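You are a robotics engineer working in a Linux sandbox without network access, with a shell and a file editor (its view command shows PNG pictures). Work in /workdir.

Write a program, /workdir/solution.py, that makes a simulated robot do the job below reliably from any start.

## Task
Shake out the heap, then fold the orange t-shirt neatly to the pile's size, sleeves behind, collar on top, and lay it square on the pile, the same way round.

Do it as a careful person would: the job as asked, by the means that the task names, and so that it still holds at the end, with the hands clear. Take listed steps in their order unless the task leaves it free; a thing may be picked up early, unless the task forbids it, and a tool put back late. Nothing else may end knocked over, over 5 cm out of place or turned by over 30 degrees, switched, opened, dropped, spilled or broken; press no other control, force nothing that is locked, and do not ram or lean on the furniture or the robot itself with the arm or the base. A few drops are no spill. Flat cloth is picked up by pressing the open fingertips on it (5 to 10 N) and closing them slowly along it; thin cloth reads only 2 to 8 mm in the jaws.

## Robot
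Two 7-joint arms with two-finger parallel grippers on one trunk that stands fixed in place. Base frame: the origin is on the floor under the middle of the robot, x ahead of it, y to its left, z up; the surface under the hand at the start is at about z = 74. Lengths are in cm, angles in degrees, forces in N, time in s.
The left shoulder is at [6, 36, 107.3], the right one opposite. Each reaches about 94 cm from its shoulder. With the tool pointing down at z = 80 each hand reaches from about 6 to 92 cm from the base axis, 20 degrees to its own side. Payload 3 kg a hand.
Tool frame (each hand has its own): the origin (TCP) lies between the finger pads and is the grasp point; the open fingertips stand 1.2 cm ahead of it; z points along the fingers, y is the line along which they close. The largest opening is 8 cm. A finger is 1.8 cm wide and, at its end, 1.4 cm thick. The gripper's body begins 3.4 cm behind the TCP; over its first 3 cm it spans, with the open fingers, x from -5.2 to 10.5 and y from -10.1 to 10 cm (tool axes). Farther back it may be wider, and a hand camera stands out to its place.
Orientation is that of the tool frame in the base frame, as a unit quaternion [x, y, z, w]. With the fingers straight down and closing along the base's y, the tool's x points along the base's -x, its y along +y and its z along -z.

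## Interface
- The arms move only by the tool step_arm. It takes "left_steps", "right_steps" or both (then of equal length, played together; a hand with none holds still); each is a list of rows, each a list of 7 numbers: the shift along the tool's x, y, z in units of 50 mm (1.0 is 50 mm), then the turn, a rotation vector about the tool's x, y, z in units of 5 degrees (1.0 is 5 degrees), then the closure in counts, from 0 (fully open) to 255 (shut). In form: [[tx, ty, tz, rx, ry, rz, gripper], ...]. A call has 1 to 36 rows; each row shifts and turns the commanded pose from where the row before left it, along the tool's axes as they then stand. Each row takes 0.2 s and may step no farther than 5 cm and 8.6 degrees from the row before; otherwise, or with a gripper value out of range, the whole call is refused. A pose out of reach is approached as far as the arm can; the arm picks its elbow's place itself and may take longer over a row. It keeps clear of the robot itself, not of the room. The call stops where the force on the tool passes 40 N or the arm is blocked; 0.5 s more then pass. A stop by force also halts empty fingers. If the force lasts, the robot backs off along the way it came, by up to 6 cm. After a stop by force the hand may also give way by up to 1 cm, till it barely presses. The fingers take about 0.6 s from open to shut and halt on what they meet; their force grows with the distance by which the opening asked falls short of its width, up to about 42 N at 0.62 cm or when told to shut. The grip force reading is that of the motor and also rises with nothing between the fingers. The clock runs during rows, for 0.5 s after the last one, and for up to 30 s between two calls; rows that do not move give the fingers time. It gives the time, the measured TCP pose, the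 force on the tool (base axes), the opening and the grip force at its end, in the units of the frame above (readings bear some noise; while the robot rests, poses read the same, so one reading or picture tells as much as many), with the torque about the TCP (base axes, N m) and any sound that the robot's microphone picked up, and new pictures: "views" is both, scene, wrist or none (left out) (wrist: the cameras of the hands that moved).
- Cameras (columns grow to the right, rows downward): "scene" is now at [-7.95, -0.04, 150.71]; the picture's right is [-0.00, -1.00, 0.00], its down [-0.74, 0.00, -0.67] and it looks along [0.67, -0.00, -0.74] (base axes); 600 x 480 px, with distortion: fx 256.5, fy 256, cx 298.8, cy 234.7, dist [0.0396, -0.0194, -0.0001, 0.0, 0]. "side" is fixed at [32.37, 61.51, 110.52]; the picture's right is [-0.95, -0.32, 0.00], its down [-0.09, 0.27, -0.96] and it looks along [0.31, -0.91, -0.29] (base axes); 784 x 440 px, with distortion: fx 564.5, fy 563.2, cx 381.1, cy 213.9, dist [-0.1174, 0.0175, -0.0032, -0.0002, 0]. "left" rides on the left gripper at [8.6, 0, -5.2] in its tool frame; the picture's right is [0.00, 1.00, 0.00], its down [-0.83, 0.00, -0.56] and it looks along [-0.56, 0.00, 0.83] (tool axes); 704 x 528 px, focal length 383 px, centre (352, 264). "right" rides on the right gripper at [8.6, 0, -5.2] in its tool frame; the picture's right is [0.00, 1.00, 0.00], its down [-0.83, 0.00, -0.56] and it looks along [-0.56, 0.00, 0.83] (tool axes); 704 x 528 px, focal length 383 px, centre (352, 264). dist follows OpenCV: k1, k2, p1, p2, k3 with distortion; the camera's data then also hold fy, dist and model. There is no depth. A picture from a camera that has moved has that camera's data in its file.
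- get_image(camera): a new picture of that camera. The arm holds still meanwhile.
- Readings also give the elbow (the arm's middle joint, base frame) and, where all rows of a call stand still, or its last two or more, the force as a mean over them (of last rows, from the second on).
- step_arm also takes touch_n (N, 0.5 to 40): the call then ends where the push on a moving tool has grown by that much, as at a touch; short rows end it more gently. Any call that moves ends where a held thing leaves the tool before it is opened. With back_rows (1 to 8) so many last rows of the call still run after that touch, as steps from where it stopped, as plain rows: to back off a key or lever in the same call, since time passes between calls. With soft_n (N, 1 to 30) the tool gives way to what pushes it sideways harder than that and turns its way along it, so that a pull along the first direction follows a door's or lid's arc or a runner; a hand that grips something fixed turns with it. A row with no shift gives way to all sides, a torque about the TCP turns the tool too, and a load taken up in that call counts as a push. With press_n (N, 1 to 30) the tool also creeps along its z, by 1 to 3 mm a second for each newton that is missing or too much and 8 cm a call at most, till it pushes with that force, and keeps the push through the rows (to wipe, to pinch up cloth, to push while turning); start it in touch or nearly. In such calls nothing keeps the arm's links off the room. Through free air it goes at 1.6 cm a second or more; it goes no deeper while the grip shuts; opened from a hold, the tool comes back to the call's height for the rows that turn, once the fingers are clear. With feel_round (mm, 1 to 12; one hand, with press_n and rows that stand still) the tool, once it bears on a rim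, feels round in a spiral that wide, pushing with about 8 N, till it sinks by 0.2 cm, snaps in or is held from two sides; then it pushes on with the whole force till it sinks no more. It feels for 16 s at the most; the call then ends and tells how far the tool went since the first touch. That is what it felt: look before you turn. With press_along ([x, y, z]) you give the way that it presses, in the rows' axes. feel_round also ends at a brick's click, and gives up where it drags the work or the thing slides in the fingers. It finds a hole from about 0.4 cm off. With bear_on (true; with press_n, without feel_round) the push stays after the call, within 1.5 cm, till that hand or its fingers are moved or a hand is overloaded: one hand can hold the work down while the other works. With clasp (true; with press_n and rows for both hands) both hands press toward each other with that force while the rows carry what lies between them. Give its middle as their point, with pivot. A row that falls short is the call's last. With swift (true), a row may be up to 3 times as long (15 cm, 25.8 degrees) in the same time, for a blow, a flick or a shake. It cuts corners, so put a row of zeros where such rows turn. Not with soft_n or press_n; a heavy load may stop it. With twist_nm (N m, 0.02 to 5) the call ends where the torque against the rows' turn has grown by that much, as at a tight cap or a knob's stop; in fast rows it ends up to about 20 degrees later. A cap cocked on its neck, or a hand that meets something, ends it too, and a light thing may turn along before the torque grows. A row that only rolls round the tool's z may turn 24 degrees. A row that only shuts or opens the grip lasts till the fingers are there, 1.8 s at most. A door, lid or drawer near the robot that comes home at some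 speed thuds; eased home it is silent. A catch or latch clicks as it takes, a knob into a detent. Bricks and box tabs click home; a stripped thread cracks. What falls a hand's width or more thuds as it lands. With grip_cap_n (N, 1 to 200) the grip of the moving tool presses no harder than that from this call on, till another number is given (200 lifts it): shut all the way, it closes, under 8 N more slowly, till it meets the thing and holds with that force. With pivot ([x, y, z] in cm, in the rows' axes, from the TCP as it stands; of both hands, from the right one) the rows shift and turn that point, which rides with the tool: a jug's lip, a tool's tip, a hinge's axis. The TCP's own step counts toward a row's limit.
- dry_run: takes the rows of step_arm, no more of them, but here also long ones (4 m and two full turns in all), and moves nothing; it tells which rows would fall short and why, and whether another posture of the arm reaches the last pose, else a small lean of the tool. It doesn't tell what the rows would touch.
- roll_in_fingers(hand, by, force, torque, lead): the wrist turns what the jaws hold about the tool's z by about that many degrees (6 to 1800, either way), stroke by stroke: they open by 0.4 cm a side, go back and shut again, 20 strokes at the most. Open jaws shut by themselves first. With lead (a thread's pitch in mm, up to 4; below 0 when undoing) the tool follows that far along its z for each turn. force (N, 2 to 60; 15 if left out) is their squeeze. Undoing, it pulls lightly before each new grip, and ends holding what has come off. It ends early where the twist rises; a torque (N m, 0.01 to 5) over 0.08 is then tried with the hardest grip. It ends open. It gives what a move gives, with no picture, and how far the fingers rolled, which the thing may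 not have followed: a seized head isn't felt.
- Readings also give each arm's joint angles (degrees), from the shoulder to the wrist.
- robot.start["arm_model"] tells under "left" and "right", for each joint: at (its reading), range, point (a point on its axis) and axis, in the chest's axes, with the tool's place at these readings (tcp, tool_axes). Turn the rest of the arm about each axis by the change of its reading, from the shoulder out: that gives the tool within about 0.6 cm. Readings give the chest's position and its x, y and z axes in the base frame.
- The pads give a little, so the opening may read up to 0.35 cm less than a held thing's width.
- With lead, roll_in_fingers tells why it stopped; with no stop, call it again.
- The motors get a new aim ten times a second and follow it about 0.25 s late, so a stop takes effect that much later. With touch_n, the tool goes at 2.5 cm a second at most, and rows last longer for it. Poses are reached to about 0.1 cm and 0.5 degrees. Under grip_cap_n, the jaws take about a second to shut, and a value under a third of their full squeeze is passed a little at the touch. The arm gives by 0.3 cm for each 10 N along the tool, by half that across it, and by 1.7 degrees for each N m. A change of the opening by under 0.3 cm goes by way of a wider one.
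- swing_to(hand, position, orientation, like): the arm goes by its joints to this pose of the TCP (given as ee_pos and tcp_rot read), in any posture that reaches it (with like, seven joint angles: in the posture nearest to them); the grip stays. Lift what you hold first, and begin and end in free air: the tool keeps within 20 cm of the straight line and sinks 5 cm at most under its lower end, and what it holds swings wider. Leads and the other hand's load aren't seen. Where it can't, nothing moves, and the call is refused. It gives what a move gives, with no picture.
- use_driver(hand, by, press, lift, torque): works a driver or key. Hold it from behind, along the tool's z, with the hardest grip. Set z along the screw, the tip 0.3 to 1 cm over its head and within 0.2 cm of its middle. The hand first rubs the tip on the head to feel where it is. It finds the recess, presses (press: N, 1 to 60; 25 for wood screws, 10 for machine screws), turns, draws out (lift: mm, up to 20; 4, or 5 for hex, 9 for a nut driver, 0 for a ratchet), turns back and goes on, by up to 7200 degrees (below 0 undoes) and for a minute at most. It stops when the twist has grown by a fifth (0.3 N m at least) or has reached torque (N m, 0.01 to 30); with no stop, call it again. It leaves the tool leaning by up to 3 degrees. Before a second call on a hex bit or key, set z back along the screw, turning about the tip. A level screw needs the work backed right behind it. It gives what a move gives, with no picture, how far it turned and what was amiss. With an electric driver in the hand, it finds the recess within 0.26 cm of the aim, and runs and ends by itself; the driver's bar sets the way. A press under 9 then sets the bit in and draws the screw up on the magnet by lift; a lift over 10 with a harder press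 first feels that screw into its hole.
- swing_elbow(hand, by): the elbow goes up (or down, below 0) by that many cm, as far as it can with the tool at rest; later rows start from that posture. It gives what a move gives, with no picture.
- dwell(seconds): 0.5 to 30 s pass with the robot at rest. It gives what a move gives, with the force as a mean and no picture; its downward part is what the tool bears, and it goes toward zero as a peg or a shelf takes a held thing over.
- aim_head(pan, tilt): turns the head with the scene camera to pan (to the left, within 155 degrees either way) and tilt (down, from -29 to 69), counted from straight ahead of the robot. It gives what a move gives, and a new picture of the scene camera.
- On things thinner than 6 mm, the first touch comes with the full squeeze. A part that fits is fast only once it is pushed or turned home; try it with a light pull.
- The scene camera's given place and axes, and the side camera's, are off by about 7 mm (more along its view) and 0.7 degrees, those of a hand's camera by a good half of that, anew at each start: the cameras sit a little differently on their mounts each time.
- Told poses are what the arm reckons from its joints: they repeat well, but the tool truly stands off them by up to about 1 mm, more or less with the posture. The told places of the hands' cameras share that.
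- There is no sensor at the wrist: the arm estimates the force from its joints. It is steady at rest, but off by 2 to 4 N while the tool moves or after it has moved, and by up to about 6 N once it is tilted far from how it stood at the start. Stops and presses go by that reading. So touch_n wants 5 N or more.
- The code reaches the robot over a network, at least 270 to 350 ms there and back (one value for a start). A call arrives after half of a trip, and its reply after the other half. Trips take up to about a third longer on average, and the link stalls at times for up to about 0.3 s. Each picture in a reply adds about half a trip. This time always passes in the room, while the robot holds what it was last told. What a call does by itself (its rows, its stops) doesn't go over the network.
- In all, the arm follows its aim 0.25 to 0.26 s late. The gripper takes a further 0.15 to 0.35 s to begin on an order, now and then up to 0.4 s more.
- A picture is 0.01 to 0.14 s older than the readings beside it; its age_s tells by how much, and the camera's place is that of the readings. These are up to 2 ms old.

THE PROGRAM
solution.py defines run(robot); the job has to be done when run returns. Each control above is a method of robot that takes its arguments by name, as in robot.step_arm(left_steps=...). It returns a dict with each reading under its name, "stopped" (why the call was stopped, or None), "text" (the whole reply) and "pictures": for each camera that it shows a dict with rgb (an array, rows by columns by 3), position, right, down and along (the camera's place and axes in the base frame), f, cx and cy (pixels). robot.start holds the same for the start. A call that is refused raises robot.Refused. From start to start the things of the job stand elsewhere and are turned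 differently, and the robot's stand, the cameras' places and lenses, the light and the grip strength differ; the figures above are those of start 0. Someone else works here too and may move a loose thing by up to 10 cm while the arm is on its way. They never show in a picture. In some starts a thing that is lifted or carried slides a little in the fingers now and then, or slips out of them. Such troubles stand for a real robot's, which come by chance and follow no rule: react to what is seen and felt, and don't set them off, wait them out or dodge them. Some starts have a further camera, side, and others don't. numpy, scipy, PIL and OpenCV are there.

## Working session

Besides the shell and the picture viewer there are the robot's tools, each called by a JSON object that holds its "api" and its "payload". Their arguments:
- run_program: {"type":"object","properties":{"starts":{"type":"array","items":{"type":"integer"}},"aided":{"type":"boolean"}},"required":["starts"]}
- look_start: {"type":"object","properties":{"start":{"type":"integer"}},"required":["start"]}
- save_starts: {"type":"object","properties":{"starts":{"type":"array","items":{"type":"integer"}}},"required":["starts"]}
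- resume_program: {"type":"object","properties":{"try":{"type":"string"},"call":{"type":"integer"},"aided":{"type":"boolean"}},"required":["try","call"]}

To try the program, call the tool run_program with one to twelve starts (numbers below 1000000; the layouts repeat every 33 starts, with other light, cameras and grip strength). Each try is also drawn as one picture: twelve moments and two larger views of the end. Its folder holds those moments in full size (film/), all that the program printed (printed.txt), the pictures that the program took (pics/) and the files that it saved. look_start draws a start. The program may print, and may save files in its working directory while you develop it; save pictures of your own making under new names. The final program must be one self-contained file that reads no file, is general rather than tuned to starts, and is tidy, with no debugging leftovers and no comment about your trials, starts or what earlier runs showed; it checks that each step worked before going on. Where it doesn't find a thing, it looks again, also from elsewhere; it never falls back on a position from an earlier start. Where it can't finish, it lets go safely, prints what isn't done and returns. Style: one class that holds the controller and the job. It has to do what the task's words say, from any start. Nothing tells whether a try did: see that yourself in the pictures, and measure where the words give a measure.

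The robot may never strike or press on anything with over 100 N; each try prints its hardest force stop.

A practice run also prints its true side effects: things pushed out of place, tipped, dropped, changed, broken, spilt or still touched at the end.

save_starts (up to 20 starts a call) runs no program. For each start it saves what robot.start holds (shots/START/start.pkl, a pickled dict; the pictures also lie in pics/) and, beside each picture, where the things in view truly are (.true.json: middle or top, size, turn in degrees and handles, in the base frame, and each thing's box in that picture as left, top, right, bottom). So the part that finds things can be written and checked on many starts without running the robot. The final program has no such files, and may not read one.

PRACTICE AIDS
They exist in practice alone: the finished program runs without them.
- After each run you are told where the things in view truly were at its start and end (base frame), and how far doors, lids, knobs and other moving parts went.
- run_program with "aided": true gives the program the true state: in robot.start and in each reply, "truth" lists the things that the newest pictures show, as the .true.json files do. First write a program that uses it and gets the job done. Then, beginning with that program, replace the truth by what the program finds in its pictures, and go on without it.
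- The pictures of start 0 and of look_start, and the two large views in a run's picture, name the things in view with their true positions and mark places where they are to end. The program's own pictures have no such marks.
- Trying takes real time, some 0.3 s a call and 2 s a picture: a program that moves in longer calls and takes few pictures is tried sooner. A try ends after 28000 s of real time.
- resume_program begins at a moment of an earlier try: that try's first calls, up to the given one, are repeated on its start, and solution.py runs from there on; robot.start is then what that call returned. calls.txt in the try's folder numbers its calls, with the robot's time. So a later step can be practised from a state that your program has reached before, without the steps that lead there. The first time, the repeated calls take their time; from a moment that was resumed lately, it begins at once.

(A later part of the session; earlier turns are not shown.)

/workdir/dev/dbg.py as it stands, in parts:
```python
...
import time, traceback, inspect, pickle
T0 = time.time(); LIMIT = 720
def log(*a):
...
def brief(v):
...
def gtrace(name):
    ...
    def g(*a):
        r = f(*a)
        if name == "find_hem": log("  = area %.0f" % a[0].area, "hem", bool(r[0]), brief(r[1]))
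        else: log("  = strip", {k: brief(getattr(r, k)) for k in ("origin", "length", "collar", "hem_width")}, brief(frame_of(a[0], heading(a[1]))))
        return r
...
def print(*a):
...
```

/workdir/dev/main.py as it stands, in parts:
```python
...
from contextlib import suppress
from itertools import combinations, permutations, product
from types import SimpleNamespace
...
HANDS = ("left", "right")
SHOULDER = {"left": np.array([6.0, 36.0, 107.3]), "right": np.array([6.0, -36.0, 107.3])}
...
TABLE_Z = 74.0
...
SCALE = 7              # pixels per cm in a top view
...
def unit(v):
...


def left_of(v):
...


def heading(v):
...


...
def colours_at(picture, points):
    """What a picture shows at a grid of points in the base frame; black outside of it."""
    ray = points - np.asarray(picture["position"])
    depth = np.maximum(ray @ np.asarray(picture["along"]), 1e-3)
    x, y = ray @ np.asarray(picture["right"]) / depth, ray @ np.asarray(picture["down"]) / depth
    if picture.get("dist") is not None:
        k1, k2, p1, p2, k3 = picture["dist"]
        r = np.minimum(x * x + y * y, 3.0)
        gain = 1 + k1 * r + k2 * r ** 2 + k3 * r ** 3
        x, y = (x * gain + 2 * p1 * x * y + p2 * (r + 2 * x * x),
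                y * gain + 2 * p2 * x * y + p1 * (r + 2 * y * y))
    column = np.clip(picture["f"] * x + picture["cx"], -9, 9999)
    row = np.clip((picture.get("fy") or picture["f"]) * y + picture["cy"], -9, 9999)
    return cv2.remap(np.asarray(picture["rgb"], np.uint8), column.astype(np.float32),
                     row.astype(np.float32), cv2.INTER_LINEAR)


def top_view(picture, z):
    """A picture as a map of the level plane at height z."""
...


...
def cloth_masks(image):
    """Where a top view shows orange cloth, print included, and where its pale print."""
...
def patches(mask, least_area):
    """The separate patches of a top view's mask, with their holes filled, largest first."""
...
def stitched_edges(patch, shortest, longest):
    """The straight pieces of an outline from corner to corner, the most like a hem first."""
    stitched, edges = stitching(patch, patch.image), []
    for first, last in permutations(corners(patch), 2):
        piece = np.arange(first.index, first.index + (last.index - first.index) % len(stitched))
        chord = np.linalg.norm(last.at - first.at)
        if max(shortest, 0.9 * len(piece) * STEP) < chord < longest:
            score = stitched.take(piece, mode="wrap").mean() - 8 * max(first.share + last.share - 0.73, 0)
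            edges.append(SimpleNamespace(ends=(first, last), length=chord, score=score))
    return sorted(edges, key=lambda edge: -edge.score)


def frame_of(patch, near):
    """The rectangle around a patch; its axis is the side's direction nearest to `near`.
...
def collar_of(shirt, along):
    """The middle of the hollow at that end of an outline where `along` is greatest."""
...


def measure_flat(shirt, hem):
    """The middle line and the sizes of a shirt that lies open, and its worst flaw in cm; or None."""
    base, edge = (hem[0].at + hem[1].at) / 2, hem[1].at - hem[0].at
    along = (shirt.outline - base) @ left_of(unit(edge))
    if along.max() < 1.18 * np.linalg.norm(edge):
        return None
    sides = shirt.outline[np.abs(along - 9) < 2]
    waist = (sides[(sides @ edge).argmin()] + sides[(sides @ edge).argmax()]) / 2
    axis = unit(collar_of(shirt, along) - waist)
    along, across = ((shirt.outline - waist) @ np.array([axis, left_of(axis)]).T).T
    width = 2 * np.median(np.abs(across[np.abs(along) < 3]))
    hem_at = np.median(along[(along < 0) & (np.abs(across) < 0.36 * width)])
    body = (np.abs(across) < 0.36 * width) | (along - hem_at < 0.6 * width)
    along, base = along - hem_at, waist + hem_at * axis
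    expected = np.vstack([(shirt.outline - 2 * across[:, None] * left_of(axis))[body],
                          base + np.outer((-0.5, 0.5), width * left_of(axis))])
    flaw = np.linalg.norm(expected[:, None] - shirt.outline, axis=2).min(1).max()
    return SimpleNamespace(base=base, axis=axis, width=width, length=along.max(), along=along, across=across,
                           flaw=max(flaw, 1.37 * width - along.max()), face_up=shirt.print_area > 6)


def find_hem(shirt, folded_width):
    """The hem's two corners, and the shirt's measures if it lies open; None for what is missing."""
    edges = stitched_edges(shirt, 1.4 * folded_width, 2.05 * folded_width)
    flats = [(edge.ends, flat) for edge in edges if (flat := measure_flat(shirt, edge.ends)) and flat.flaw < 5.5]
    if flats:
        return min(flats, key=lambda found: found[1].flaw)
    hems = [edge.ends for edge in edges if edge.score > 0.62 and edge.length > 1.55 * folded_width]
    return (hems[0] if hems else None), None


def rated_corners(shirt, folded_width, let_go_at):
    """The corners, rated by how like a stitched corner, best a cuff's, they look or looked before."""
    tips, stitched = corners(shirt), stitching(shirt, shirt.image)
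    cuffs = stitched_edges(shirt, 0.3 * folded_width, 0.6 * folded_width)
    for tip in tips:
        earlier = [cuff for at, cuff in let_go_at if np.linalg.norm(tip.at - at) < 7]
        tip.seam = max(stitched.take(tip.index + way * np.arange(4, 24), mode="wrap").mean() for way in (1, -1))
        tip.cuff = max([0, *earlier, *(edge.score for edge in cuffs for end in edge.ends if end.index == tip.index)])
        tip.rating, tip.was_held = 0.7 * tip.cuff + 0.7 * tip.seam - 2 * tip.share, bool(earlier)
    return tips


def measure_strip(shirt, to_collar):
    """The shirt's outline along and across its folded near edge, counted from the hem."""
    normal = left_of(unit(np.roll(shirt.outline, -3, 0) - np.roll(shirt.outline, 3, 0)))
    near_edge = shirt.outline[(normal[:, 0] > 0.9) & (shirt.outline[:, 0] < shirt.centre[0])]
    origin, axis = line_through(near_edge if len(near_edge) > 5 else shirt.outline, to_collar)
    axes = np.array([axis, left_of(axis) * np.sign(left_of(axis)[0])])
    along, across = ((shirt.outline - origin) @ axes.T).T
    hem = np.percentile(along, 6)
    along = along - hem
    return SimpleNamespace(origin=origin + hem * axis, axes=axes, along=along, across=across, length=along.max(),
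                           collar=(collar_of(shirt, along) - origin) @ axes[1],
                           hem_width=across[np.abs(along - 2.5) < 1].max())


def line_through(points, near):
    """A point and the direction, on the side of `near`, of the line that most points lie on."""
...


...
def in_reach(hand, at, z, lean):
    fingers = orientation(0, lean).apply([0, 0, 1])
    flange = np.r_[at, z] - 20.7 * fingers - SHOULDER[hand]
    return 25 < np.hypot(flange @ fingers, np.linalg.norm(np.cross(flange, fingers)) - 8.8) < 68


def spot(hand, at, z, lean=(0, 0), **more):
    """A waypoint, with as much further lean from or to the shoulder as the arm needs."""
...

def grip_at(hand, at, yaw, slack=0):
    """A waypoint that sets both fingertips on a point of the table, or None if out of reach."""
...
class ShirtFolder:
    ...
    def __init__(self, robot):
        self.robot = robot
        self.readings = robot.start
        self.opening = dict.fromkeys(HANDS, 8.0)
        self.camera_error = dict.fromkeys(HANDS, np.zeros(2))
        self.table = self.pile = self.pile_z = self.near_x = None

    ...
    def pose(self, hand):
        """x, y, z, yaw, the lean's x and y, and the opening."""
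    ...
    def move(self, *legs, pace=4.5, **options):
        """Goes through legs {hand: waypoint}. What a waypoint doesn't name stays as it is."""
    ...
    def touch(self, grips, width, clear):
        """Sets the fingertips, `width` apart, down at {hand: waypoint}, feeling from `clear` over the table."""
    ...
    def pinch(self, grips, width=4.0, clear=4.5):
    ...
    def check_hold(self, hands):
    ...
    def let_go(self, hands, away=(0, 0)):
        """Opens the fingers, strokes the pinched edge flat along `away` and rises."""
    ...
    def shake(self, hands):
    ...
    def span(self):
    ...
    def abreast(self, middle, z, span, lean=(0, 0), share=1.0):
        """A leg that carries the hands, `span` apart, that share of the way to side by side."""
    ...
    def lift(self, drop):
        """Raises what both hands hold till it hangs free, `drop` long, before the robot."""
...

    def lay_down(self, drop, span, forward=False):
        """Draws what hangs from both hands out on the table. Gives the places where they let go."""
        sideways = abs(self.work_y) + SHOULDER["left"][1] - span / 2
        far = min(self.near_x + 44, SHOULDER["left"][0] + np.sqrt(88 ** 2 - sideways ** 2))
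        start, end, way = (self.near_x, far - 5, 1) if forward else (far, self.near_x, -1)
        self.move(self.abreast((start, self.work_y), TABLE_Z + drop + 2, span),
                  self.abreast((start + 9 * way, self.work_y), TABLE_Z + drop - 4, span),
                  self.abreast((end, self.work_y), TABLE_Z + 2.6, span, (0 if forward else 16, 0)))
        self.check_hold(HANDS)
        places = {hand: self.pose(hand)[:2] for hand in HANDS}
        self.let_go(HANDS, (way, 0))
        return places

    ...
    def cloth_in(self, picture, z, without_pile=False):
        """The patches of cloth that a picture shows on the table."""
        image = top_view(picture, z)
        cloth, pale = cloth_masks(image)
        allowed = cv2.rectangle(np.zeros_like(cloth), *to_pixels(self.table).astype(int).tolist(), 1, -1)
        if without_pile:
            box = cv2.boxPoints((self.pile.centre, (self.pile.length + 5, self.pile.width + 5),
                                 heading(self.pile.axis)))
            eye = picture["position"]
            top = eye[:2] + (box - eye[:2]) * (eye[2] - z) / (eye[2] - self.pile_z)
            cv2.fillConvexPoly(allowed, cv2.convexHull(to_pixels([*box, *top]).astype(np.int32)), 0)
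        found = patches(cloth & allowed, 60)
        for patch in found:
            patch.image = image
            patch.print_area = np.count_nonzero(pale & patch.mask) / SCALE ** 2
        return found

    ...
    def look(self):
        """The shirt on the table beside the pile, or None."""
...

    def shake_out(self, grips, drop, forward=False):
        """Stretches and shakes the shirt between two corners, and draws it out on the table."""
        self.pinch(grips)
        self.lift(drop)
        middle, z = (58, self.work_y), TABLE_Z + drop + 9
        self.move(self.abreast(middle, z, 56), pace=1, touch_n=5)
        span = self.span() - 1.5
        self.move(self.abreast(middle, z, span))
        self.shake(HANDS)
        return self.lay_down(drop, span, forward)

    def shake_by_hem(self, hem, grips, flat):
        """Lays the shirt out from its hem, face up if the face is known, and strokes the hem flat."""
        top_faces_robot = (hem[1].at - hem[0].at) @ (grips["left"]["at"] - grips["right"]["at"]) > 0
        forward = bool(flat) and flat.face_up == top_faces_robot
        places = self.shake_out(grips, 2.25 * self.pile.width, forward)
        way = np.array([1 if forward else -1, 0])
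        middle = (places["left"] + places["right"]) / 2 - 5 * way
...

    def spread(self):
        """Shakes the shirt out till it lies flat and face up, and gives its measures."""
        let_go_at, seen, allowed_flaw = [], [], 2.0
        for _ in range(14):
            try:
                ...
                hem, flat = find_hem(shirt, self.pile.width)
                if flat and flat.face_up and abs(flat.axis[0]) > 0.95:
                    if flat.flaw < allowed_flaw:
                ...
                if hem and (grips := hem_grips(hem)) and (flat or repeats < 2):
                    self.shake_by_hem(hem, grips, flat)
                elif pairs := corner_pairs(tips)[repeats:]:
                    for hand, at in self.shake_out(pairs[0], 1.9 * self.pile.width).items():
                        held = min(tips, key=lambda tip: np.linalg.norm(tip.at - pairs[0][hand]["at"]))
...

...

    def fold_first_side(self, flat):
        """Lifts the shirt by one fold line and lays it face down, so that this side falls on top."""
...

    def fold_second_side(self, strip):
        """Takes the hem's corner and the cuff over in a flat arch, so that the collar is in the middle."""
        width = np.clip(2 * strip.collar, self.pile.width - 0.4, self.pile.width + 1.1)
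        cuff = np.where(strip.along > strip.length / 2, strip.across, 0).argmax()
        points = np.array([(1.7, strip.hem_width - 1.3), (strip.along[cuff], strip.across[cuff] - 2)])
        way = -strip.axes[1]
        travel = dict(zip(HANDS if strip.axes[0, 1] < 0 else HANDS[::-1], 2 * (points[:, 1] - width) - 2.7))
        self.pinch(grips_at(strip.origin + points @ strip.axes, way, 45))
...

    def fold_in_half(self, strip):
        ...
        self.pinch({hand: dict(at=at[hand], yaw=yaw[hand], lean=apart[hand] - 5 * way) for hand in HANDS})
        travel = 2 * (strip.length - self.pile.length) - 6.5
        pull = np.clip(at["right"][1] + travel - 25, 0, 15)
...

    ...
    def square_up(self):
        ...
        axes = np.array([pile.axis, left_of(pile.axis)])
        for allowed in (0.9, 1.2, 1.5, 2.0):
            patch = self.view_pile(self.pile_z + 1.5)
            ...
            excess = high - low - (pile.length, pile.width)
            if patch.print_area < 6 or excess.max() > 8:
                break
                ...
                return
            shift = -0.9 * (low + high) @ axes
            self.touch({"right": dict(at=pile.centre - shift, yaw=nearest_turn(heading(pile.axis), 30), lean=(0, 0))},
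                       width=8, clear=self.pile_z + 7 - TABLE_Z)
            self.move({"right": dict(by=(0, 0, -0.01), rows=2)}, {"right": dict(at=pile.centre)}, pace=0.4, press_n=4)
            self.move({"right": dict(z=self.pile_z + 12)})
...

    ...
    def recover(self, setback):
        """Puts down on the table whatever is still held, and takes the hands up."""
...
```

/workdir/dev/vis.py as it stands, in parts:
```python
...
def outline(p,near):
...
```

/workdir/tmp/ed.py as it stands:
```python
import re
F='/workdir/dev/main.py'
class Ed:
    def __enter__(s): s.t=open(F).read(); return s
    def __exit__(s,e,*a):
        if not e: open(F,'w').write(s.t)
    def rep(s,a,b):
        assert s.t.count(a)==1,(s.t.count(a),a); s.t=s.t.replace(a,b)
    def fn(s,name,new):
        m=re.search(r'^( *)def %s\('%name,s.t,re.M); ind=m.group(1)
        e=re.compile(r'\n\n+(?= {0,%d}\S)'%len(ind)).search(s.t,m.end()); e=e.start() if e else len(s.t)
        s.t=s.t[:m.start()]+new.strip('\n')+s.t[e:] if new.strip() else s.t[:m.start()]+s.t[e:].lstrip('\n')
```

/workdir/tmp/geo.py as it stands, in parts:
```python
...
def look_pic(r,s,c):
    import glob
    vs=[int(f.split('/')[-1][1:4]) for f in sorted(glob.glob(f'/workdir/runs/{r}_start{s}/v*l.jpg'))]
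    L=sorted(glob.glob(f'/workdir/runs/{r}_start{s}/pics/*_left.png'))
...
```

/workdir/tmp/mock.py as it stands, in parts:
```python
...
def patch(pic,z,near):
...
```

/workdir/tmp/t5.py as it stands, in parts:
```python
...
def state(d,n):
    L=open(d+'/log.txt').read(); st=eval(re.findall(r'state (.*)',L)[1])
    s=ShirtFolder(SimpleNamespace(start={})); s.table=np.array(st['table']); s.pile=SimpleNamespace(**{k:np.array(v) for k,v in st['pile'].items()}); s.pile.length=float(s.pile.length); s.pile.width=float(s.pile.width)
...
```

View /workdir/tmp/m.png

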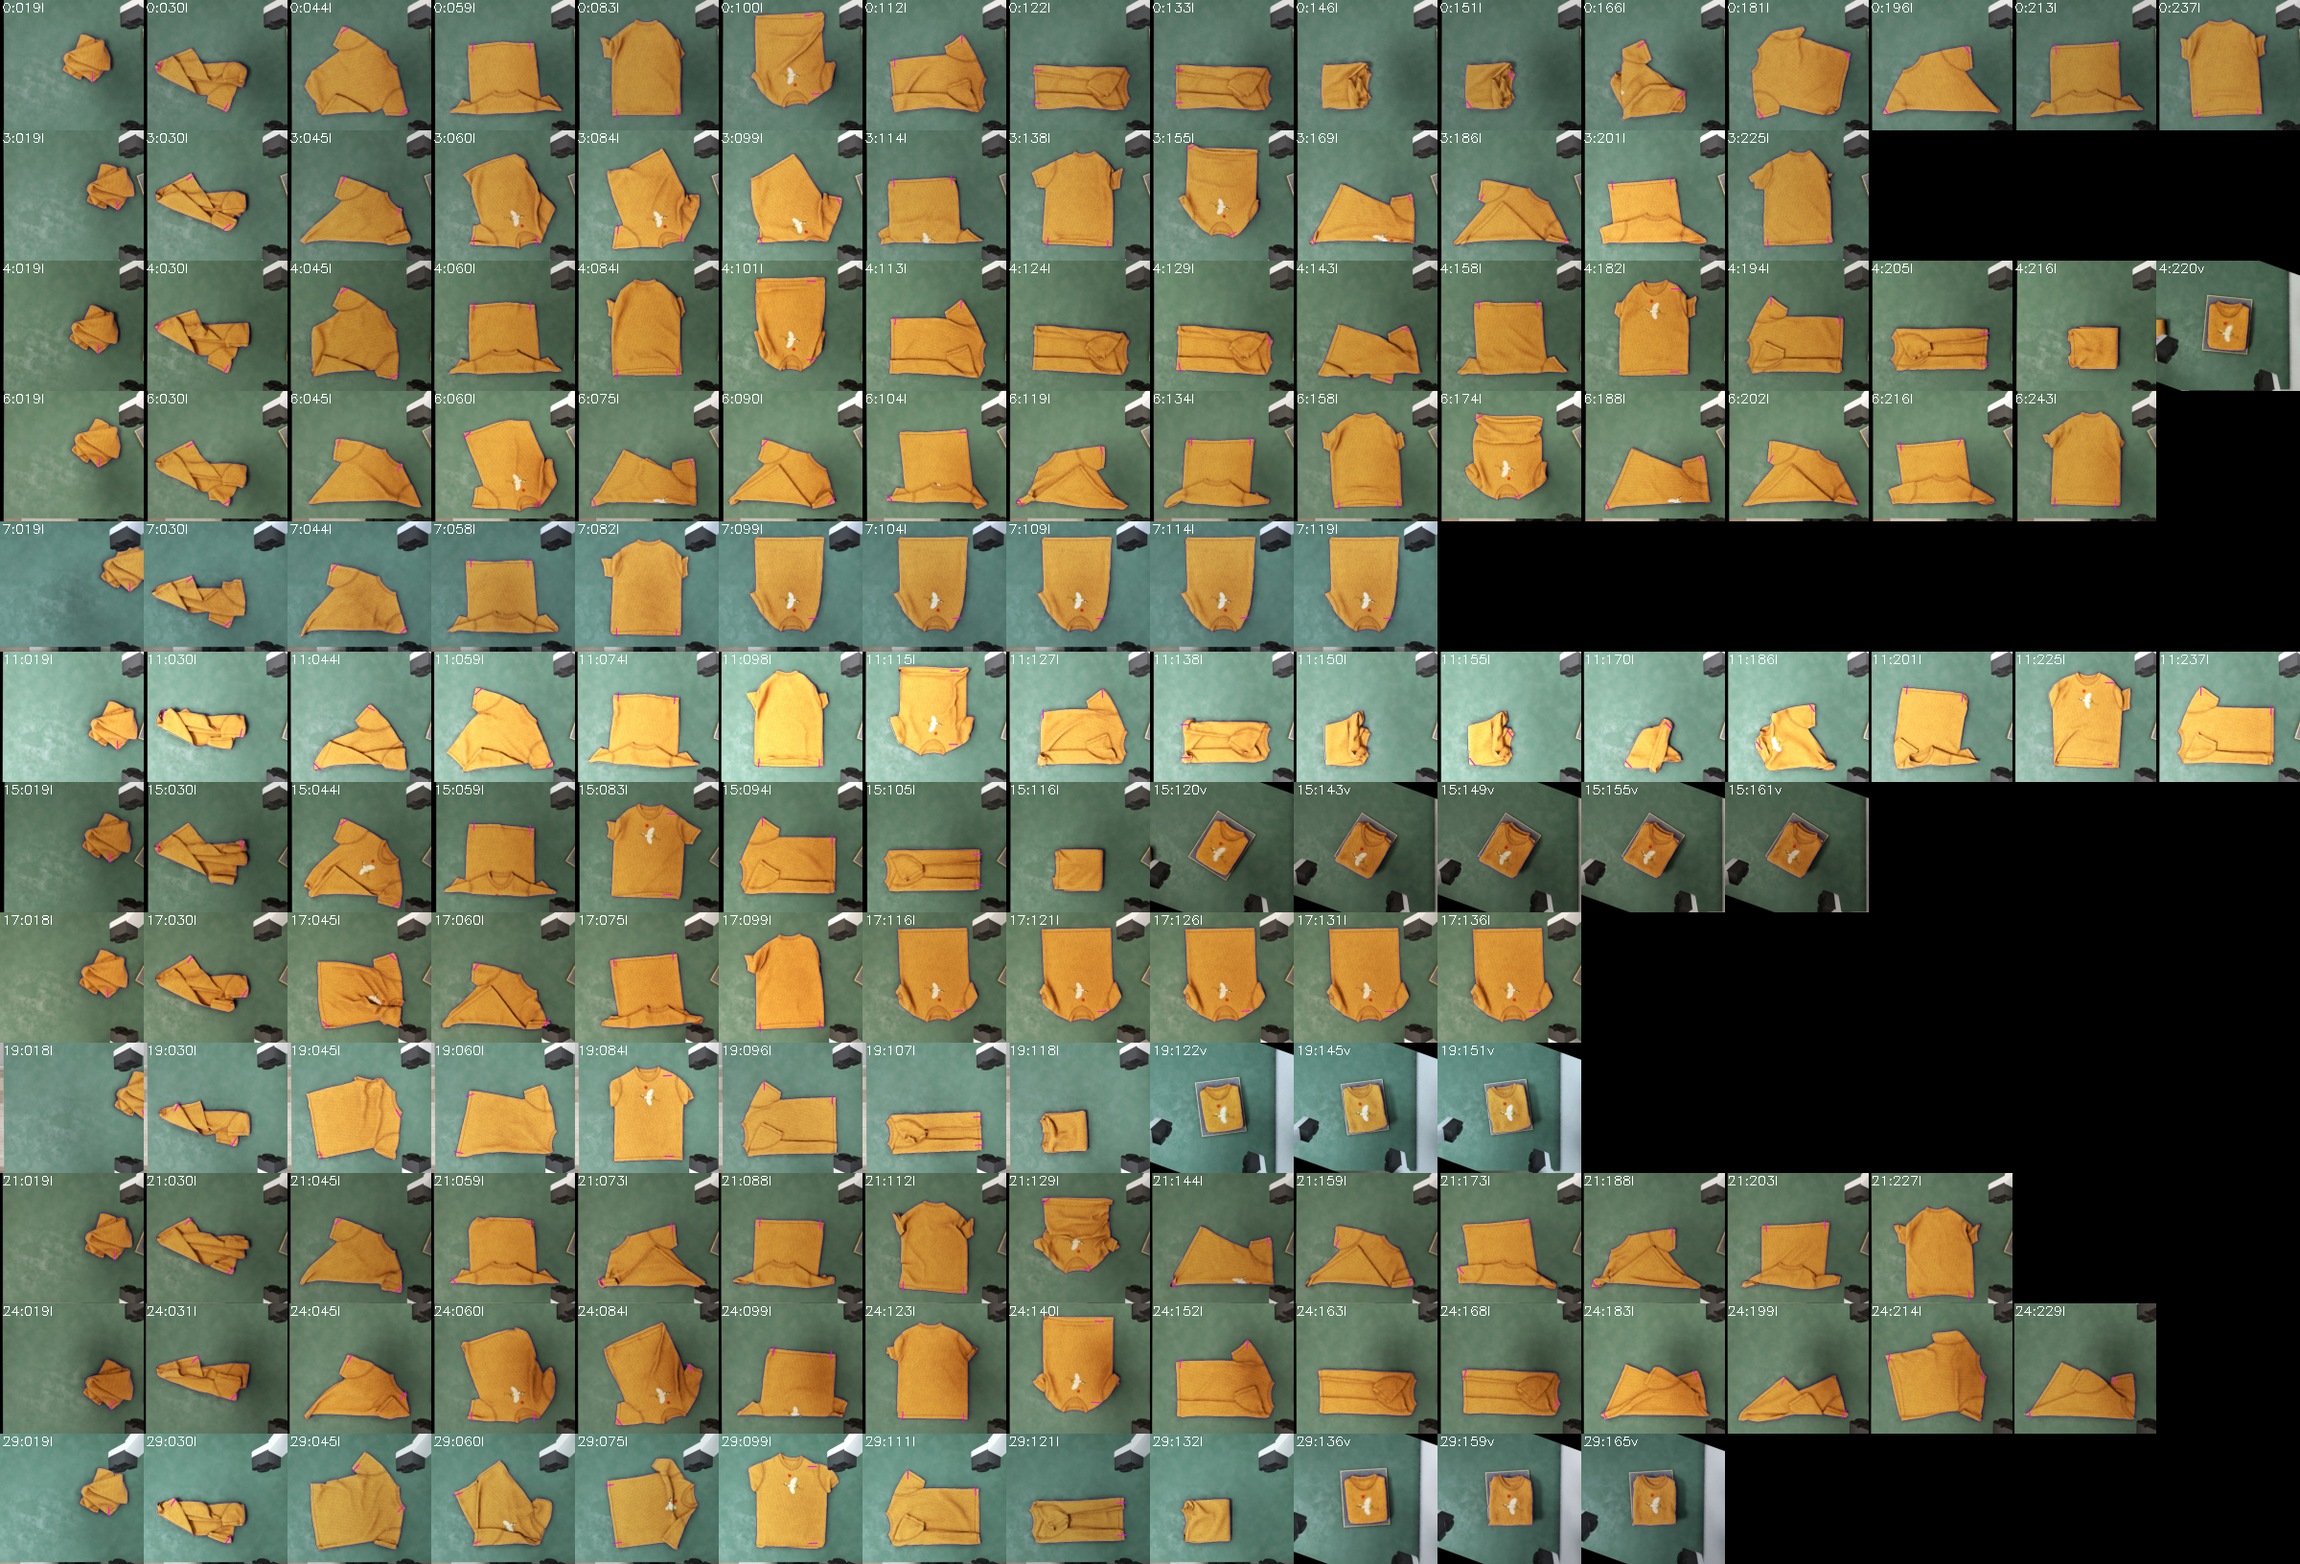

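```bash
cd /workdir; cat > tmp/ms.sh <<'E'
#!/bin/bash
# ms.sh RUN starts... : measurements
r=$1; shift; for s in "$@"; do echo "== $s"; awk '/^#/{n=$1} /^  = (strip|top)|flaw/{print n,$0}' /workdir/runs/${r}_start$s/log.txt | sed -E "s/'//g; s/[{}:,=]//g; s/(origin|base) \[[^]]*\]//; s/length/l/g; s/width/w/g; s/centre//; s/hem True//; s/ +/ /g" ; done
E
chmod +x tmp/ms.sh; tmp/ms.sh 027 4 15 19 29 24; for s in "6 104" "21 59" "21 173" "3 60"; do set -- $s; grep -A2 "^#$2 " runs/027_start$1/log.txt | tail -2 | cut -c1-150; done
cat > tmp/fin.py <<'E'
import sys,cv2,glob,numpy as np
# fin.py RUN starts: last looks and pile views, enlarged
rows=[]
for s in sys.argv[2:]:
    d=f'/workdir/runs/{sys.argv[1]}_start{s}'; L=sorted(glob.glob(d+'/v*l.jpg'))[-2:]; V=[f for f in sorted(glob.glob(d+'/v*v.jpg')) if f>L[-1]]; V=(V[1:2]+V[-1:]*2)[:2]
    r=[cv2.resize(cv2.imread(f)[150:420,60:410],(415,320),interpolation=2) for f in L]+[cv2.resize(cv2.imread(f)[95:325,115:345],(320,320),interpolation=2) for f in V]
    r=np.hstack(r); cv2.putText(r,s,(2,14),0,.5,(255,255,255),1); rows.append(np.pad(r,((0,0),(0,1470-r.shape[1]),(0,0))))
cv2.imwrite('/workdir/tmp/m.png',np.vstack(rows))
E
python3 tmp/fin.py 027 15 19 29 4; ls runs/027_start15/film
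```

```text
== 4
#12 top [55.61 -24.49] axis [1.0 -0.08] l 22.48 w 18.83 fill 0.92 notch 0.99
#84 area 1327 axis [1.0 0.02] w 31.78 l 44.58 flaw 0.71 face_up 0.0
#101 area 1252 axis [-1.0 -0.0] w 32.28 l 43.43 flaw 0.86 face_up 1.0
#113 strip l 44.1 collar 10.32 hem_w 25.14 [54.49 18.77] axis [-0.05 -1.0] l 44.18 w 35.56 fill 0.75 notch 0.6
#124 strip l 44.0 collar 10.87 hem_w 20.77 [48.86 19.43] axis [-0.06 -1.0] l 44.34 w 21.17 fill 0.93 notch 0.97
#182 area 1350 axis [1.0 -0.01] w 32.12 l 44.44 flaw 1.55 face_up 1.0
#194 strip l 44.35 collar 9.67 hem_w 25.47 [55.43 21.39] axis [0.01 1.0] l 44.34 w 35.33 fill 0.75 notch 0.88
#205 strip l 44.44 collar 10.01 hem_w 19.04 [49.24 20.98] axis [-0.01 1.0] l 44.57 w 19.71 fill 0.94 notch 1.5
#216 strip l 23.28 collar 9.75 hem_w 19.43 [49.83 16.71] axis [0.01 1.0] l 23.25 w 20.0 fill 0.93 notch 1.4
#220 top [55.6 -24.74] axis [1.0 -0.06] l 22.51 w 19.23 fill 0.9 notch 1.04
== 15
#12 top [58.68 -28.02] axis [0.86 -0.52] l 22.29 w 18.46 fill 0.93 notch 0.94
#83 area 1402 axis [1.0 -0.04] w 32.41 l 43.52 flaw 1.15 face_up 1.0
#94 strip l 44.28 collar 9.63 hem_w 26.0 [55.92 18.23] axis [-0.0 1.0] l 43.89 w 35.24 fill 0.76 notch 0.88
#105 strip l 44.19 collar 9.91 hem_w 19.13 [49.42 17.89] axis [-0.01 1.0] l 44.23 w 19.51 fill 0.95 notch 1.27
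#116 strip l 23.24 collar 9.69 hem_w 19.46 [49.37 17.1] axis [0.01 1.0] l 23.15 w 19.94 fill 0.93 notch 1.33
#120 top [58.67 -28.01] axis [0.85 -0.52] l 22.31 w 18.48 fill 0.93 notch 0.97
#143 top [57.73 -27.57] axis [0.86 -0.51] l 23.21 w 19.22 fill 0.93 notch 0.92
#149 top [57.8 -27.57] axis [0.86 -0.51] l 23.04 w 19.08 fill 0.93 notch 0.84
#155 top [57.89 -27.64] axis [0.86 -0.5] l 22.86 w 19.12 fill 0.93 notch 0.87
#161 top [57.98 -27.7] axis [0.86 -0.5] l 22.69 w 19.15 fill 0.93 notch 0.91
== 19
#12 top [62.53 -62.87] axis [0.99 0.16] l 21.94 w 18.15 fill 0.93 notch 0.96
#45 area 1293 axis [0.28 -0.96] w 31.28 l 41.46 flaw 3.05 face_up 0.0
#84 area 1354 axis [1.0 0.02] w 31.72 l 43.38 flaw 0.69 face_up 1.0
#96 strip l 43.72 collar 9.35 hem_w 26.03 [55.08 6.72] axis [-0.02 1.0] l 43.47 w 34.31 fill 0.77 notch 0.68
#107 strip l 43.47 collar 9.8 hem_w 18.02 [48.6 6.08] axis [-0.04 1.0] l 43.43 w 18.48 fill 0.95 notch 1.17
#118 strip l 21.57 collar 9.03 hem_w 18.64 [48.76 12.44] axis [-0.07 1.0] l 21.5 w 18.87 fill 0.93 notch 1.09
#122 top [62.47 -62.83] axis [0.99 0.15] l 21.91 w 18.16 fill 0.93 notch 0.97
#145 top [62.41 -62.19] axis [0.99 0.17] l 22.15 w 18.31 fill 0.93 notch 0.89
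#151 top [62.44 -62.28] axis [0.99 0.16] l 22.17 w 18.51 fill 0.92 notch 0.9
== 29
#12 top [68.34 -48.56] axis [1.0 0.07] l 22.86 w 19.07 fill 0.92 notch 0.98
#45 area 1384 axis [0.22 -0.97] w 30.72 l 42.78 flaw 2.99 face_up 0.0
#99 area 1386 axis [1.0 0.01] w 31.96 l 43.66 flaw 1.75 face_up 1.0
#111 strip l 43.03 collar 9.94 hem_w 25.76 [59.29 6.68] axis [-0.02 1.0] l 42.73 w 34.88 fill 0.77 notch 0.61
#121 strip l 43.34 collar 10.62 hem_w 20.03 [53.32 6.24] axis [-0.04 1.0] l 43.38 w 20.14 fill 0.93 notch 1.32
#132 strip l 22.38 collar 10.72 hem_w 19.7 [53.12 13.09] axis [-0.04 1.0] l 22.25 w 20.25 fill 0.93 notch 1.55
#136 top [68.38 -48.66] axis [1.0 0.07] l 22.81 w 19.13 fill 0.92 notch 1.02
#159 top [67.72 -49.05] axis [1.0 -0.01] l 23.46 w 20.76 fill 0.91 notch 0.99
#165 top [67.75 -49.22] axis [1.0 -0.02] l 23.52 w 20.14 fill 0.93 notch 0.99
== 24
#12 top [56.26 -27.07] axis [1.0 -0.08] l 22.32 w 18.51 fill 0.92 notch 1.0
#84 area 1426 axis [-0.89 -0.46] w 31.56 l 44.83 flaw 1.7 face_up 1.0
#123 area 1416 axis [1.0 0.03] w 32.73 l 44.77 flaw 1.68 face_up 0.0
#140 area 1376 axis [-1.0 0.04] w 32.45 l 44.39 flaw 0.82 face_up 1.0
#152 strip l 44.99 collar 10.61 hem_w 25.47 [55.16 16.54] axis [-0.01 -1.0] l 45.32 w 35.83 fill 0.74 notch 0.33
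#163 strip l 44.92 collar 10.84 hem_w 20.13 [48.98 17.28] axis [-0.03 -1.0] l 45.36 w 20.89 fill 0.93 notch 1.24
#214 area 1411 axis [0.26 -0.97] w 31.53 l 43.16 flaw 1.63 face_up 0.0
      truth {'top_z': 76.6, 'own_corners': [[75.6, 7.9, 74.5], [73.2, 37.8, 75.0], [44.1, 43.2, 75.0], [39.0, 2.0, 74.9]], 'lies_open': 0.75, 'neck': 
  = area 1117 hem True None
      truth {'top_z': 76.4, 'own_corners': [[67.2, 12.4, 74.2], [67.0, 39.2, 74.4], [40.1, 50.9, 75.3], [40.2, 1.8, 75.3]], 'lies_open': 0.7, 'neck': 
  = area 1022 hem False None
      truth {'top_z': 76.7, 'own_corners': [[69.1, 17.6, 74.2], [65.9, 48.8, 75.1], [46.6, 50.6, 74.5], [36.5, 5.6, 74.8]], 'lies_open': 0.68, 'neck':
  = area 985 hem True None
      truth {'top_z': 77.5, 'own_corners': [[74.9, 11.4, 74.2], [68.9, 35.9, 74.3], [38.1, 31.6, 75.7], [53.8, -3.0, 74.1]], 'lies_open': 0.84, 'neck'
  = area 1276 hem True None
00_0s.png
01_19s.png
02_44s.png
03_63s.png
04_92s.png
05_122s.png
06_161s.png
07_204s.png
08_265s.png
09_313s.png
10_392s.png
11_475s.png
```

View /workdir/tmp/m.png

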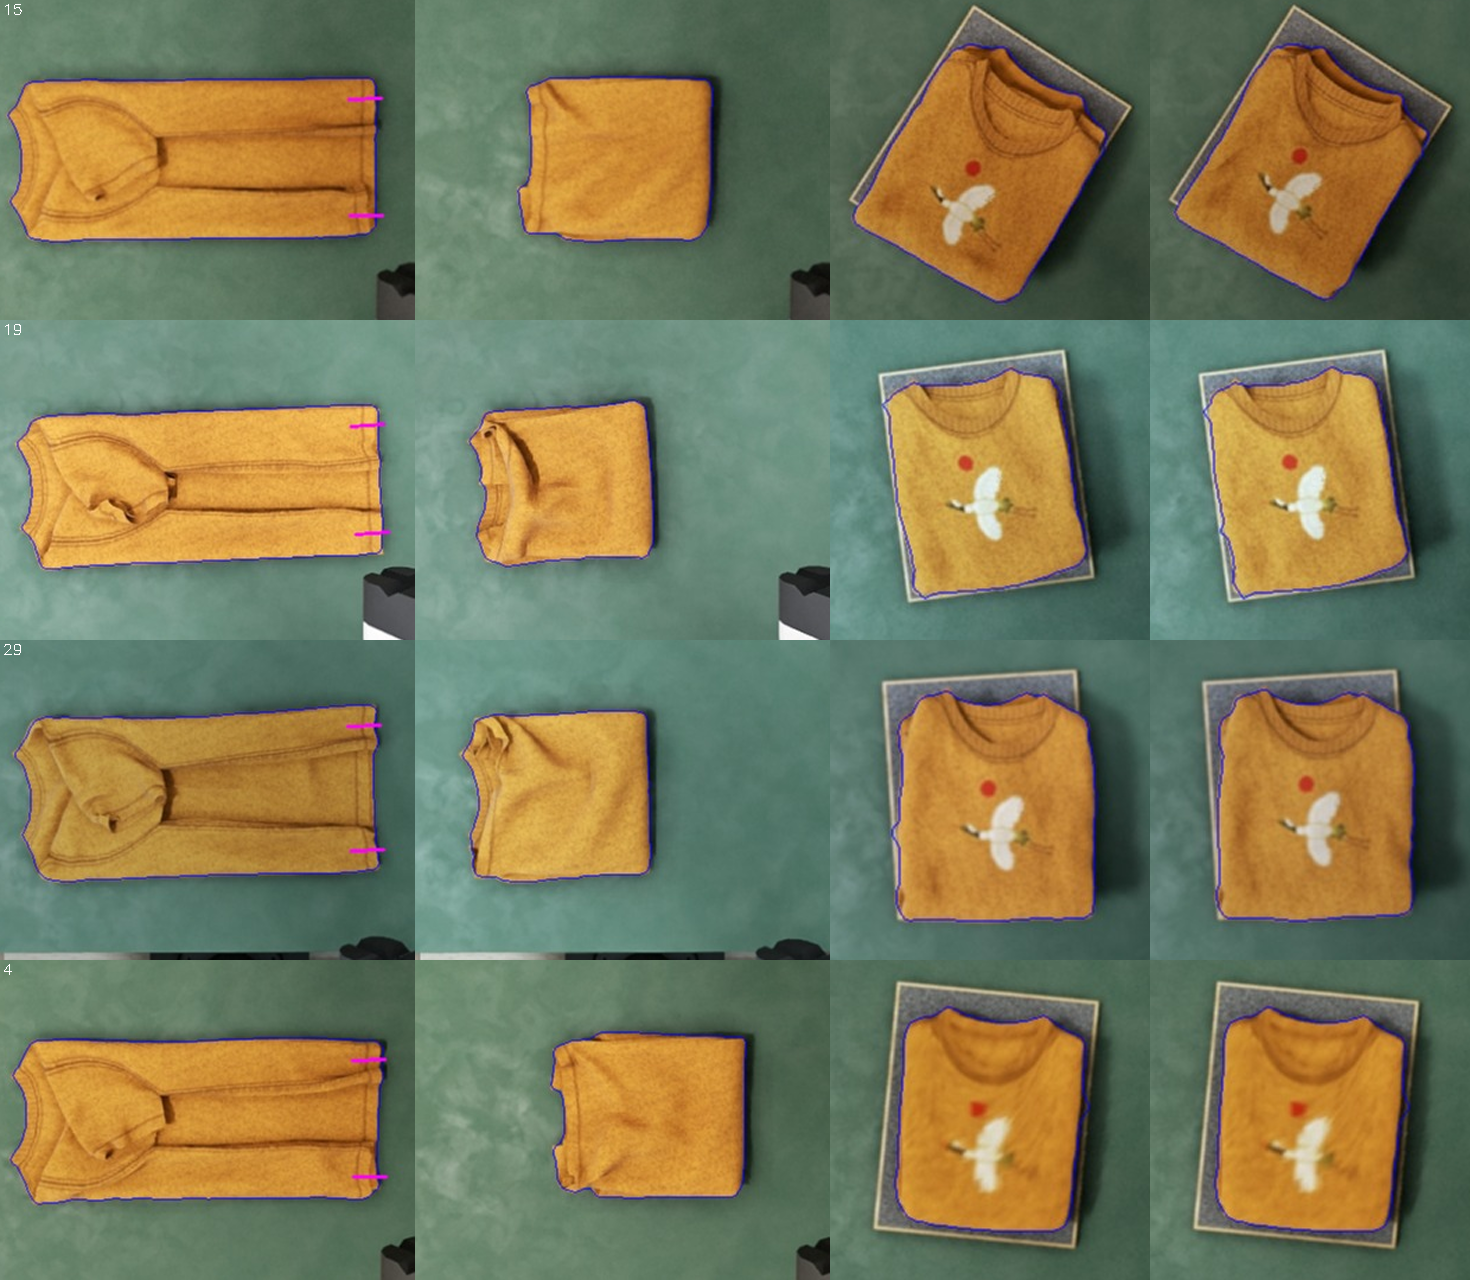

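```bash
cd /workdir/tmp; cat > e2.py <<'E'
from ed import Ed
with Ed() as e:
    e.rep("- 8.8) < 68","- 8.8) < 69.5")
    e.fn("lay_down",'''
    def lay_down(self, drop, span, slant=0):
        """Draws what hangs from both hands out towards the robot. Gives the places where they let go."""
        sideways = abs(self.work_y - slant) + SHOULDER["left"][1] - span / 2
        far = min(self.near_x + 44, SHOULDER["left"][0] + np.sqrt(88 ** 2 - sideways ** 2))
        self.move(self.abreast((far, self.work_y - slant), TABLE_Z + drop + 2, span),
                  self.abreast((far - 9, self.work_y - slant), TABLE_Z + drop - 4, span),
                  self.abreast((self.near_x, self.work_y), TABLE_Z + 2.6, span, (16, 0)))
        self.check_hold(HANDS)
        places = {hand: self.pose(hand)[:2] for hand in HANDS}
        self.let_go(HANDS, (-1, 0))
        return places
''')
    e.rep("def shake_out(self, grips, drop, forward=False)","def shake_out(self, grips, drop, slant=0)"); e.rep("self.lay_down(drop, span, forward)","self.lay_down(drop, span, slant)")
    e.fn("shake_by_hem",'''
    def shake_by_hem(self, grips):
        """Lays the shirt out from its hem, and combs the hem, which curls back, flat again."""
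        self.shake_out(grips, 2.25 * self.pile.width)
        for hand, side in (("right", 0), ("right", -0.5), ("left", 0.5)):
            end = np.array([self.near_x - 5, self.work_y + side * self.pile.width])
            if comb := grip_at(hand, end, 0, 45):
                self.touch({hand: dict(comb, at=end + (10, 0))}, width=8, clear=3.5)
                self.move({hand: dict(by=(0, 0, 0.5))}, {hand: comb},
                          {hand: spot(hand, end, TABLE_Z + 8, comb["lean"])}, pace=1.5)
''')
    e.rep("self.shake_by_hem(hem, grips, flat)","self.shake_by_hem(grips)")
    e.rep("if flat and flat.face_up and abs(flat.axis[0]) > 0.95:","if flat and flat.axes[0, 0] > 0.95:")
    e.rep("till it lies flat and face up, and","till it lies flat, hem towards the robot, and")
    e.rep("1.9 * self.pile.width).items()","1.9 * self.pile.width, slant=7).items()")
    e.fn("measure_flat",'''
def measure_flat(shirt, hem):
    """An open shirt's outline along and across its middle line, and its worst flaw in cm; or None."""
    edge = hem[1].at - hem[0].at
    along = (shirt.outline - hem[0].at) @ left_of(unit(edge))
    if along.max() < 1.18 * np.linalg.norm(edge):
        return None
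    sides = shirt.outline[np.abs(along - 9) < 2]
    waist = (sides[(sides @ edge).argmin()] + sides[(sides @ edge).argmax()]) / 2
    axis = unit(collar_of(shirt, along) - waist)
    axes = np.array([axis, -left_of(axis)])
    along, across = ((shirt.outline - waist) @ axes.T).T
    width = 2 * np.median(np.abs(across[np.abs(along) < 3]))
    hem_at = np.percentile(along, 8)
    along, origin = along - hem_at, waist + hem_at * axis
    body = (np.abs(across) < 0.36 * width) | (along < 0.6 * width)
    expected = origin + np.vstack([np.c_[along, -across][body], (0, width / 2), (0, -width / 2)]) @ axes
    flaw = np.linalg.norm(expected[:, None] - shirt.outline, axis=2).min(1).max()
    return SimpleNamespace(origin=origin, axes=axes, along=along, across=across, length=along.max(), collar=0,
                           hem_width=width, flaw=max(flaw, 1.37 * width - along.max()), face_up=shirt.face_up)
''')
    e.fn("measure_strip",'''
def measure_strip(shirt):
    """A shirt's outline along and across its folded near edge, counted from its right end."""
    normal = left_of(unit(np.roll(shirt.outline, -3, 0) - np.roll(shirt.outline, 3, 0)))
    near_edge = shirt.outline[(normal[:, 0] > 0.9) & (shirt.outline[:, 0] < shirt.centre[0])]
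    origin, axis = line_through(near_edge if len(near_edge) > 5 else shirt.outline, (0, 1))
    axes = np.array([axis, -left_of(axis)])
    along, across = ((shirt.outline - origin) @ axes.T).T
    end = np.percentile(along, 6)
    along = along - end
    return SimpleNamespace(origin=origin + end * axis, axes=axes, along=along, across=across, length=along.max(),
                           collar=(collar_of(shirt, along) - origin) @ axes[1], face_up=shirt.face_up,
                           hem_width=across[np.abs(along - 2.5) < 1].max(), frame=frame_of(shirt, heading(axis)))
''')
    e.rep("patch.print_area = np.count_nonzero(pale & patch.mask) / SCALE ** 2","patch.face_up = np.count_nonzero(pale & patch.mask) > 6 * SCALE ** 2")
    e.fn("fold_first_side",'''
    def fold_first_side(self, shirt, shake=False):
        """Lifts the shirt by one fold line and lays it on its other face, so that this side falls on top."""
        side = shirt.collar + self.pile.width / 2 - 0.1
        shoulder = shirt.along[np.abs(shirt.across - side) < 0.6].max()
        hem, top = shirt.origin + np.array([(1.8, side), (shoulder - 2.4, side)]) @ shirt.axes
        line = heading(top - hem)
        self.pinch({"left": grip_at("left", top, line - 180, 30), "right": grip_at("right", hem, line, 30)})
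        drop = 1.85 * self.pile.width
        self.lift(drop - 4 + 4 * shake)
        if shake:
            self.shake(HANDS)
        self.lay_down(drop, self.span() + 0.5)
''')
    e.rep("self.pile.width - 0.4, self.pile.width + 1.1","self.pile.width - 0.6, self.pile.width + 0.6")
    e.rep("(1.7, strip.hem_width - 1.3), (strip.along[cuff], strip.across[cuff] - 2)])","(strip.along[cuff], strip.across[cuff] - 1.2), (1.7, strip.hem_width - 1)])")
    e.rep("HANDS if strip.axes[0, 1] < 0 else HANDS[::-1]","HANDS")
    e.rep("self.pile.length) - 6.5","self.pile.length) - 9.8")
    e.fn("fold",'''
    def is_folded(self, strip, length, width):
        """Whether the shirt has these sizes and, once both sides are in, is a plain rectangle."""
        frame = strip.frame
        plain = width > self.pile.width or (frame.fill > 0.88 and frame.width < width + 2.3)
        centred = length == self.pile.length or abs(strip.collar - self.pile.width / 2) < 2
        return plain and centred and abs(strip.length - length) < 2.1 and abs(strip.hem_width - width) < 2.1

    def fold_to(self, step, before, length, width, tries=1):
        """Makes one fold and measures it. Tries again where the shirt has stayed as it was."""
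        for tries_left in reversed(range(tries)):
            try:
                step(before)
            except RuntimeError as setback:
                if not tries_left:
                    raise
                self.recover(setback)
            if not (shirt := self.look()):
                break
            after = measure_strip(shirt)
            if self.is_folded(after, length, width):
                return after
            if not self.is_folded(after, before.length, before.hem_width):
                break
            before = after
        raise RuntimeError("a fold came out uneven")

    def fold(self, flat):
        """Folds both sides onto the back and then the hem up. Gives the frame of the packet."""
        sizes = flat.length, (flat.hem_width + self.pile.width) / 2
        strip = self.fold_to(self.fold_first_side, flat, *sizes)
        if not flat.face_up:
            strip = self.fold_to(partial(self.fold_first_side, shake=True), strip, *sizes)
        strip = self.fold_to(self.fold_second_side, strip, flat.length, self.pile.width, tries=3)
        return self.fold_to(self.fold_in_half, strip, self.pile.length, self.pile.width, tries=3).frame
''')
    e.rep("from itertools","from functools import partial\nfrom itertools")
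    e.rep("patch.print_area < 6","not patch.face_up")
    e.rep('''            score = stitched.take(piece, mode="wrap").mean() - 8 * max(first.share + last.share - 0.73, 0)
''','''            bulge = (patch.outline.take(piece, 0, mode="wrap") - first.at) @ left_of(last.at - first.at) / chord
            score = (stitched.take(piece, mode="wrap").mean() - 5 * max(first.share + last.share - 0.74, 0)
                     - 0.2 * max(np.ptp(bulge) - 2, 0))
''')
    e.rep('''        tip.rating, tip.was_held = 0.7 * tip.cuff + 0.7 * tip.seam - 2 * tip.share, bool(earlier)
''','''        tip.was_held = bool(earlier)
        tip.rating = 0.7 * (tip.cuff + max(tip.seam, 0.8 * tip.was_held)) - 8 * max(tip.share, 0.36)
''')
E
python3 e2.py; cd ..; cat > tmp/t10.py <<'E'
import sys,glob,re,ast,pickle,os,numpy as np
sys.path[:0]=['/workdir/dev','/workdir/tmp']
from geo import *
from main import *
r=sys.argv[1]; T=[];F=[]
for d in sorted(glob.glob(f'runs/{r}_start*')):
    s=d.split('start')[1]; L=open(d+'/log.txt').read(); st=ast.literal_eval(re.findall(r'  state (.*)',L)[1])
    for c,t in re.findall(r"#(\d+) get_image \{'camera': 'left'\}\n +truth (.*)\n  = area",L):
        t=ast.literal_eval(t); p=look_pic(r,s,c); p['position']=np.array(p['position'])-[*st['camera_error']['left'],0]
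        im=top_view(p,74.5); m,pale=cloth_masks(im); m[int((125-st['table'][0][0])*7):]=0; pa=patches(m,100)[0]; pa.image=im; pa.face_up=0
        H=np.array(t['own_corners'])[:2,:2]
        for e in stitched_edges(pa,26,38):
            E=np.array([q.at for q in e.ends]); err=min(np.linalg.norm(E-H,axis=1).max(),np.linalg.norm(E[::-1]-H,axis=1).max())
            f=measure_flat(pa,e.ends)
            if err<5 and not(f and f.flaw<5.5) and (e.score<.75 or e.length<29.5): print('true ',s,c,'score %.2f len %.1f err %.1f'%(e.score,e.length,err))
            if err>5 and (e.score>.5 or f and f.flaw<5.5): print('false',s,c,'score %.2f len %.1f err %.1f'%(e.score,e.length,err),f and round(f.flaw,1))
E
python3 tmp/t10.py 027
```

```text
true  21 129 score 0.75 len 32.5 err 2.3
false 24 60 score 0.52 len 32.4 err 39.5 9.9
true  24 183 score 0.90 len 26.0 err 2.6
true  24 199 score 0.99 len 28.6 err 1.8
true  24 229 score 0.87 len 29.2 err 1.9
false 3 60 score 0.62 len 32.4 err 38.5 7.1
false 3 99 score 0.58 len 31.8 err 43.3 10.4
false 4 84 score 0.62 len 35.0 err 35.1 None
false 4 84 score 0.53 len 27.7 err 30.7 23.3
false 6 60 score 0.60 len 31.5 err 36.8 11.0
```

```bash
cd /workdir/tmp; cat > e2.py <<'E'
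from ed import Ed
with Ed() as e:
    e.rep("edge.score > 0.62","edge.score > 0.68")
    e.rep("shift = -0.9 * (low + high) @ axes","shift = -(0.8 * (low + high) + 1.3 * unit(low + high)) @ axes")
    e.rep("pace=0.4, press_n=4","pace=0.4, press_n=7")
    e.rep("(0.9, 1.2, 1.5, 2.0)","(0.9, 1.2, 2.0)")
t=open('/workdir/dev/dbg.py').read().replace("brief(frame_of(a[0], heading(a[1])))","brief(r.frame)").replace("LIMIT = 720","LIMIT = 640"); open('/workdir/dev/dbg.py','w').write(t)
E
python3 e2.py; ../dev/mk.sh; cat > mk.sh <<'E'
#!/bin/bash
cd /workdir/tmp; for s in ${@:-13 21 19}; do timeout 190 python3 mock.py $s | head -8; grep -vE "^#" mock/log.txt | cut -c1-150 | grep -E "recover| at |Error" | head -4; grep -E "^#.*t=" mock/log.txt | tail -1 | cut -c1-60; done
E
chmod +x mk.sh; ./mk.sh
```

```text
#170 [5s t=342.5] swing | r [59.4, -33.1, 118.0] F[0, 0, 0] 
#170 [5s t=341.9] swing | r [55.9, -15.1, 118.0] F[0, 0, 0] 
#170 [5s t=348.7] swing | r [57.0, -60.7, 118.0] F[0, 0, 0] 
```

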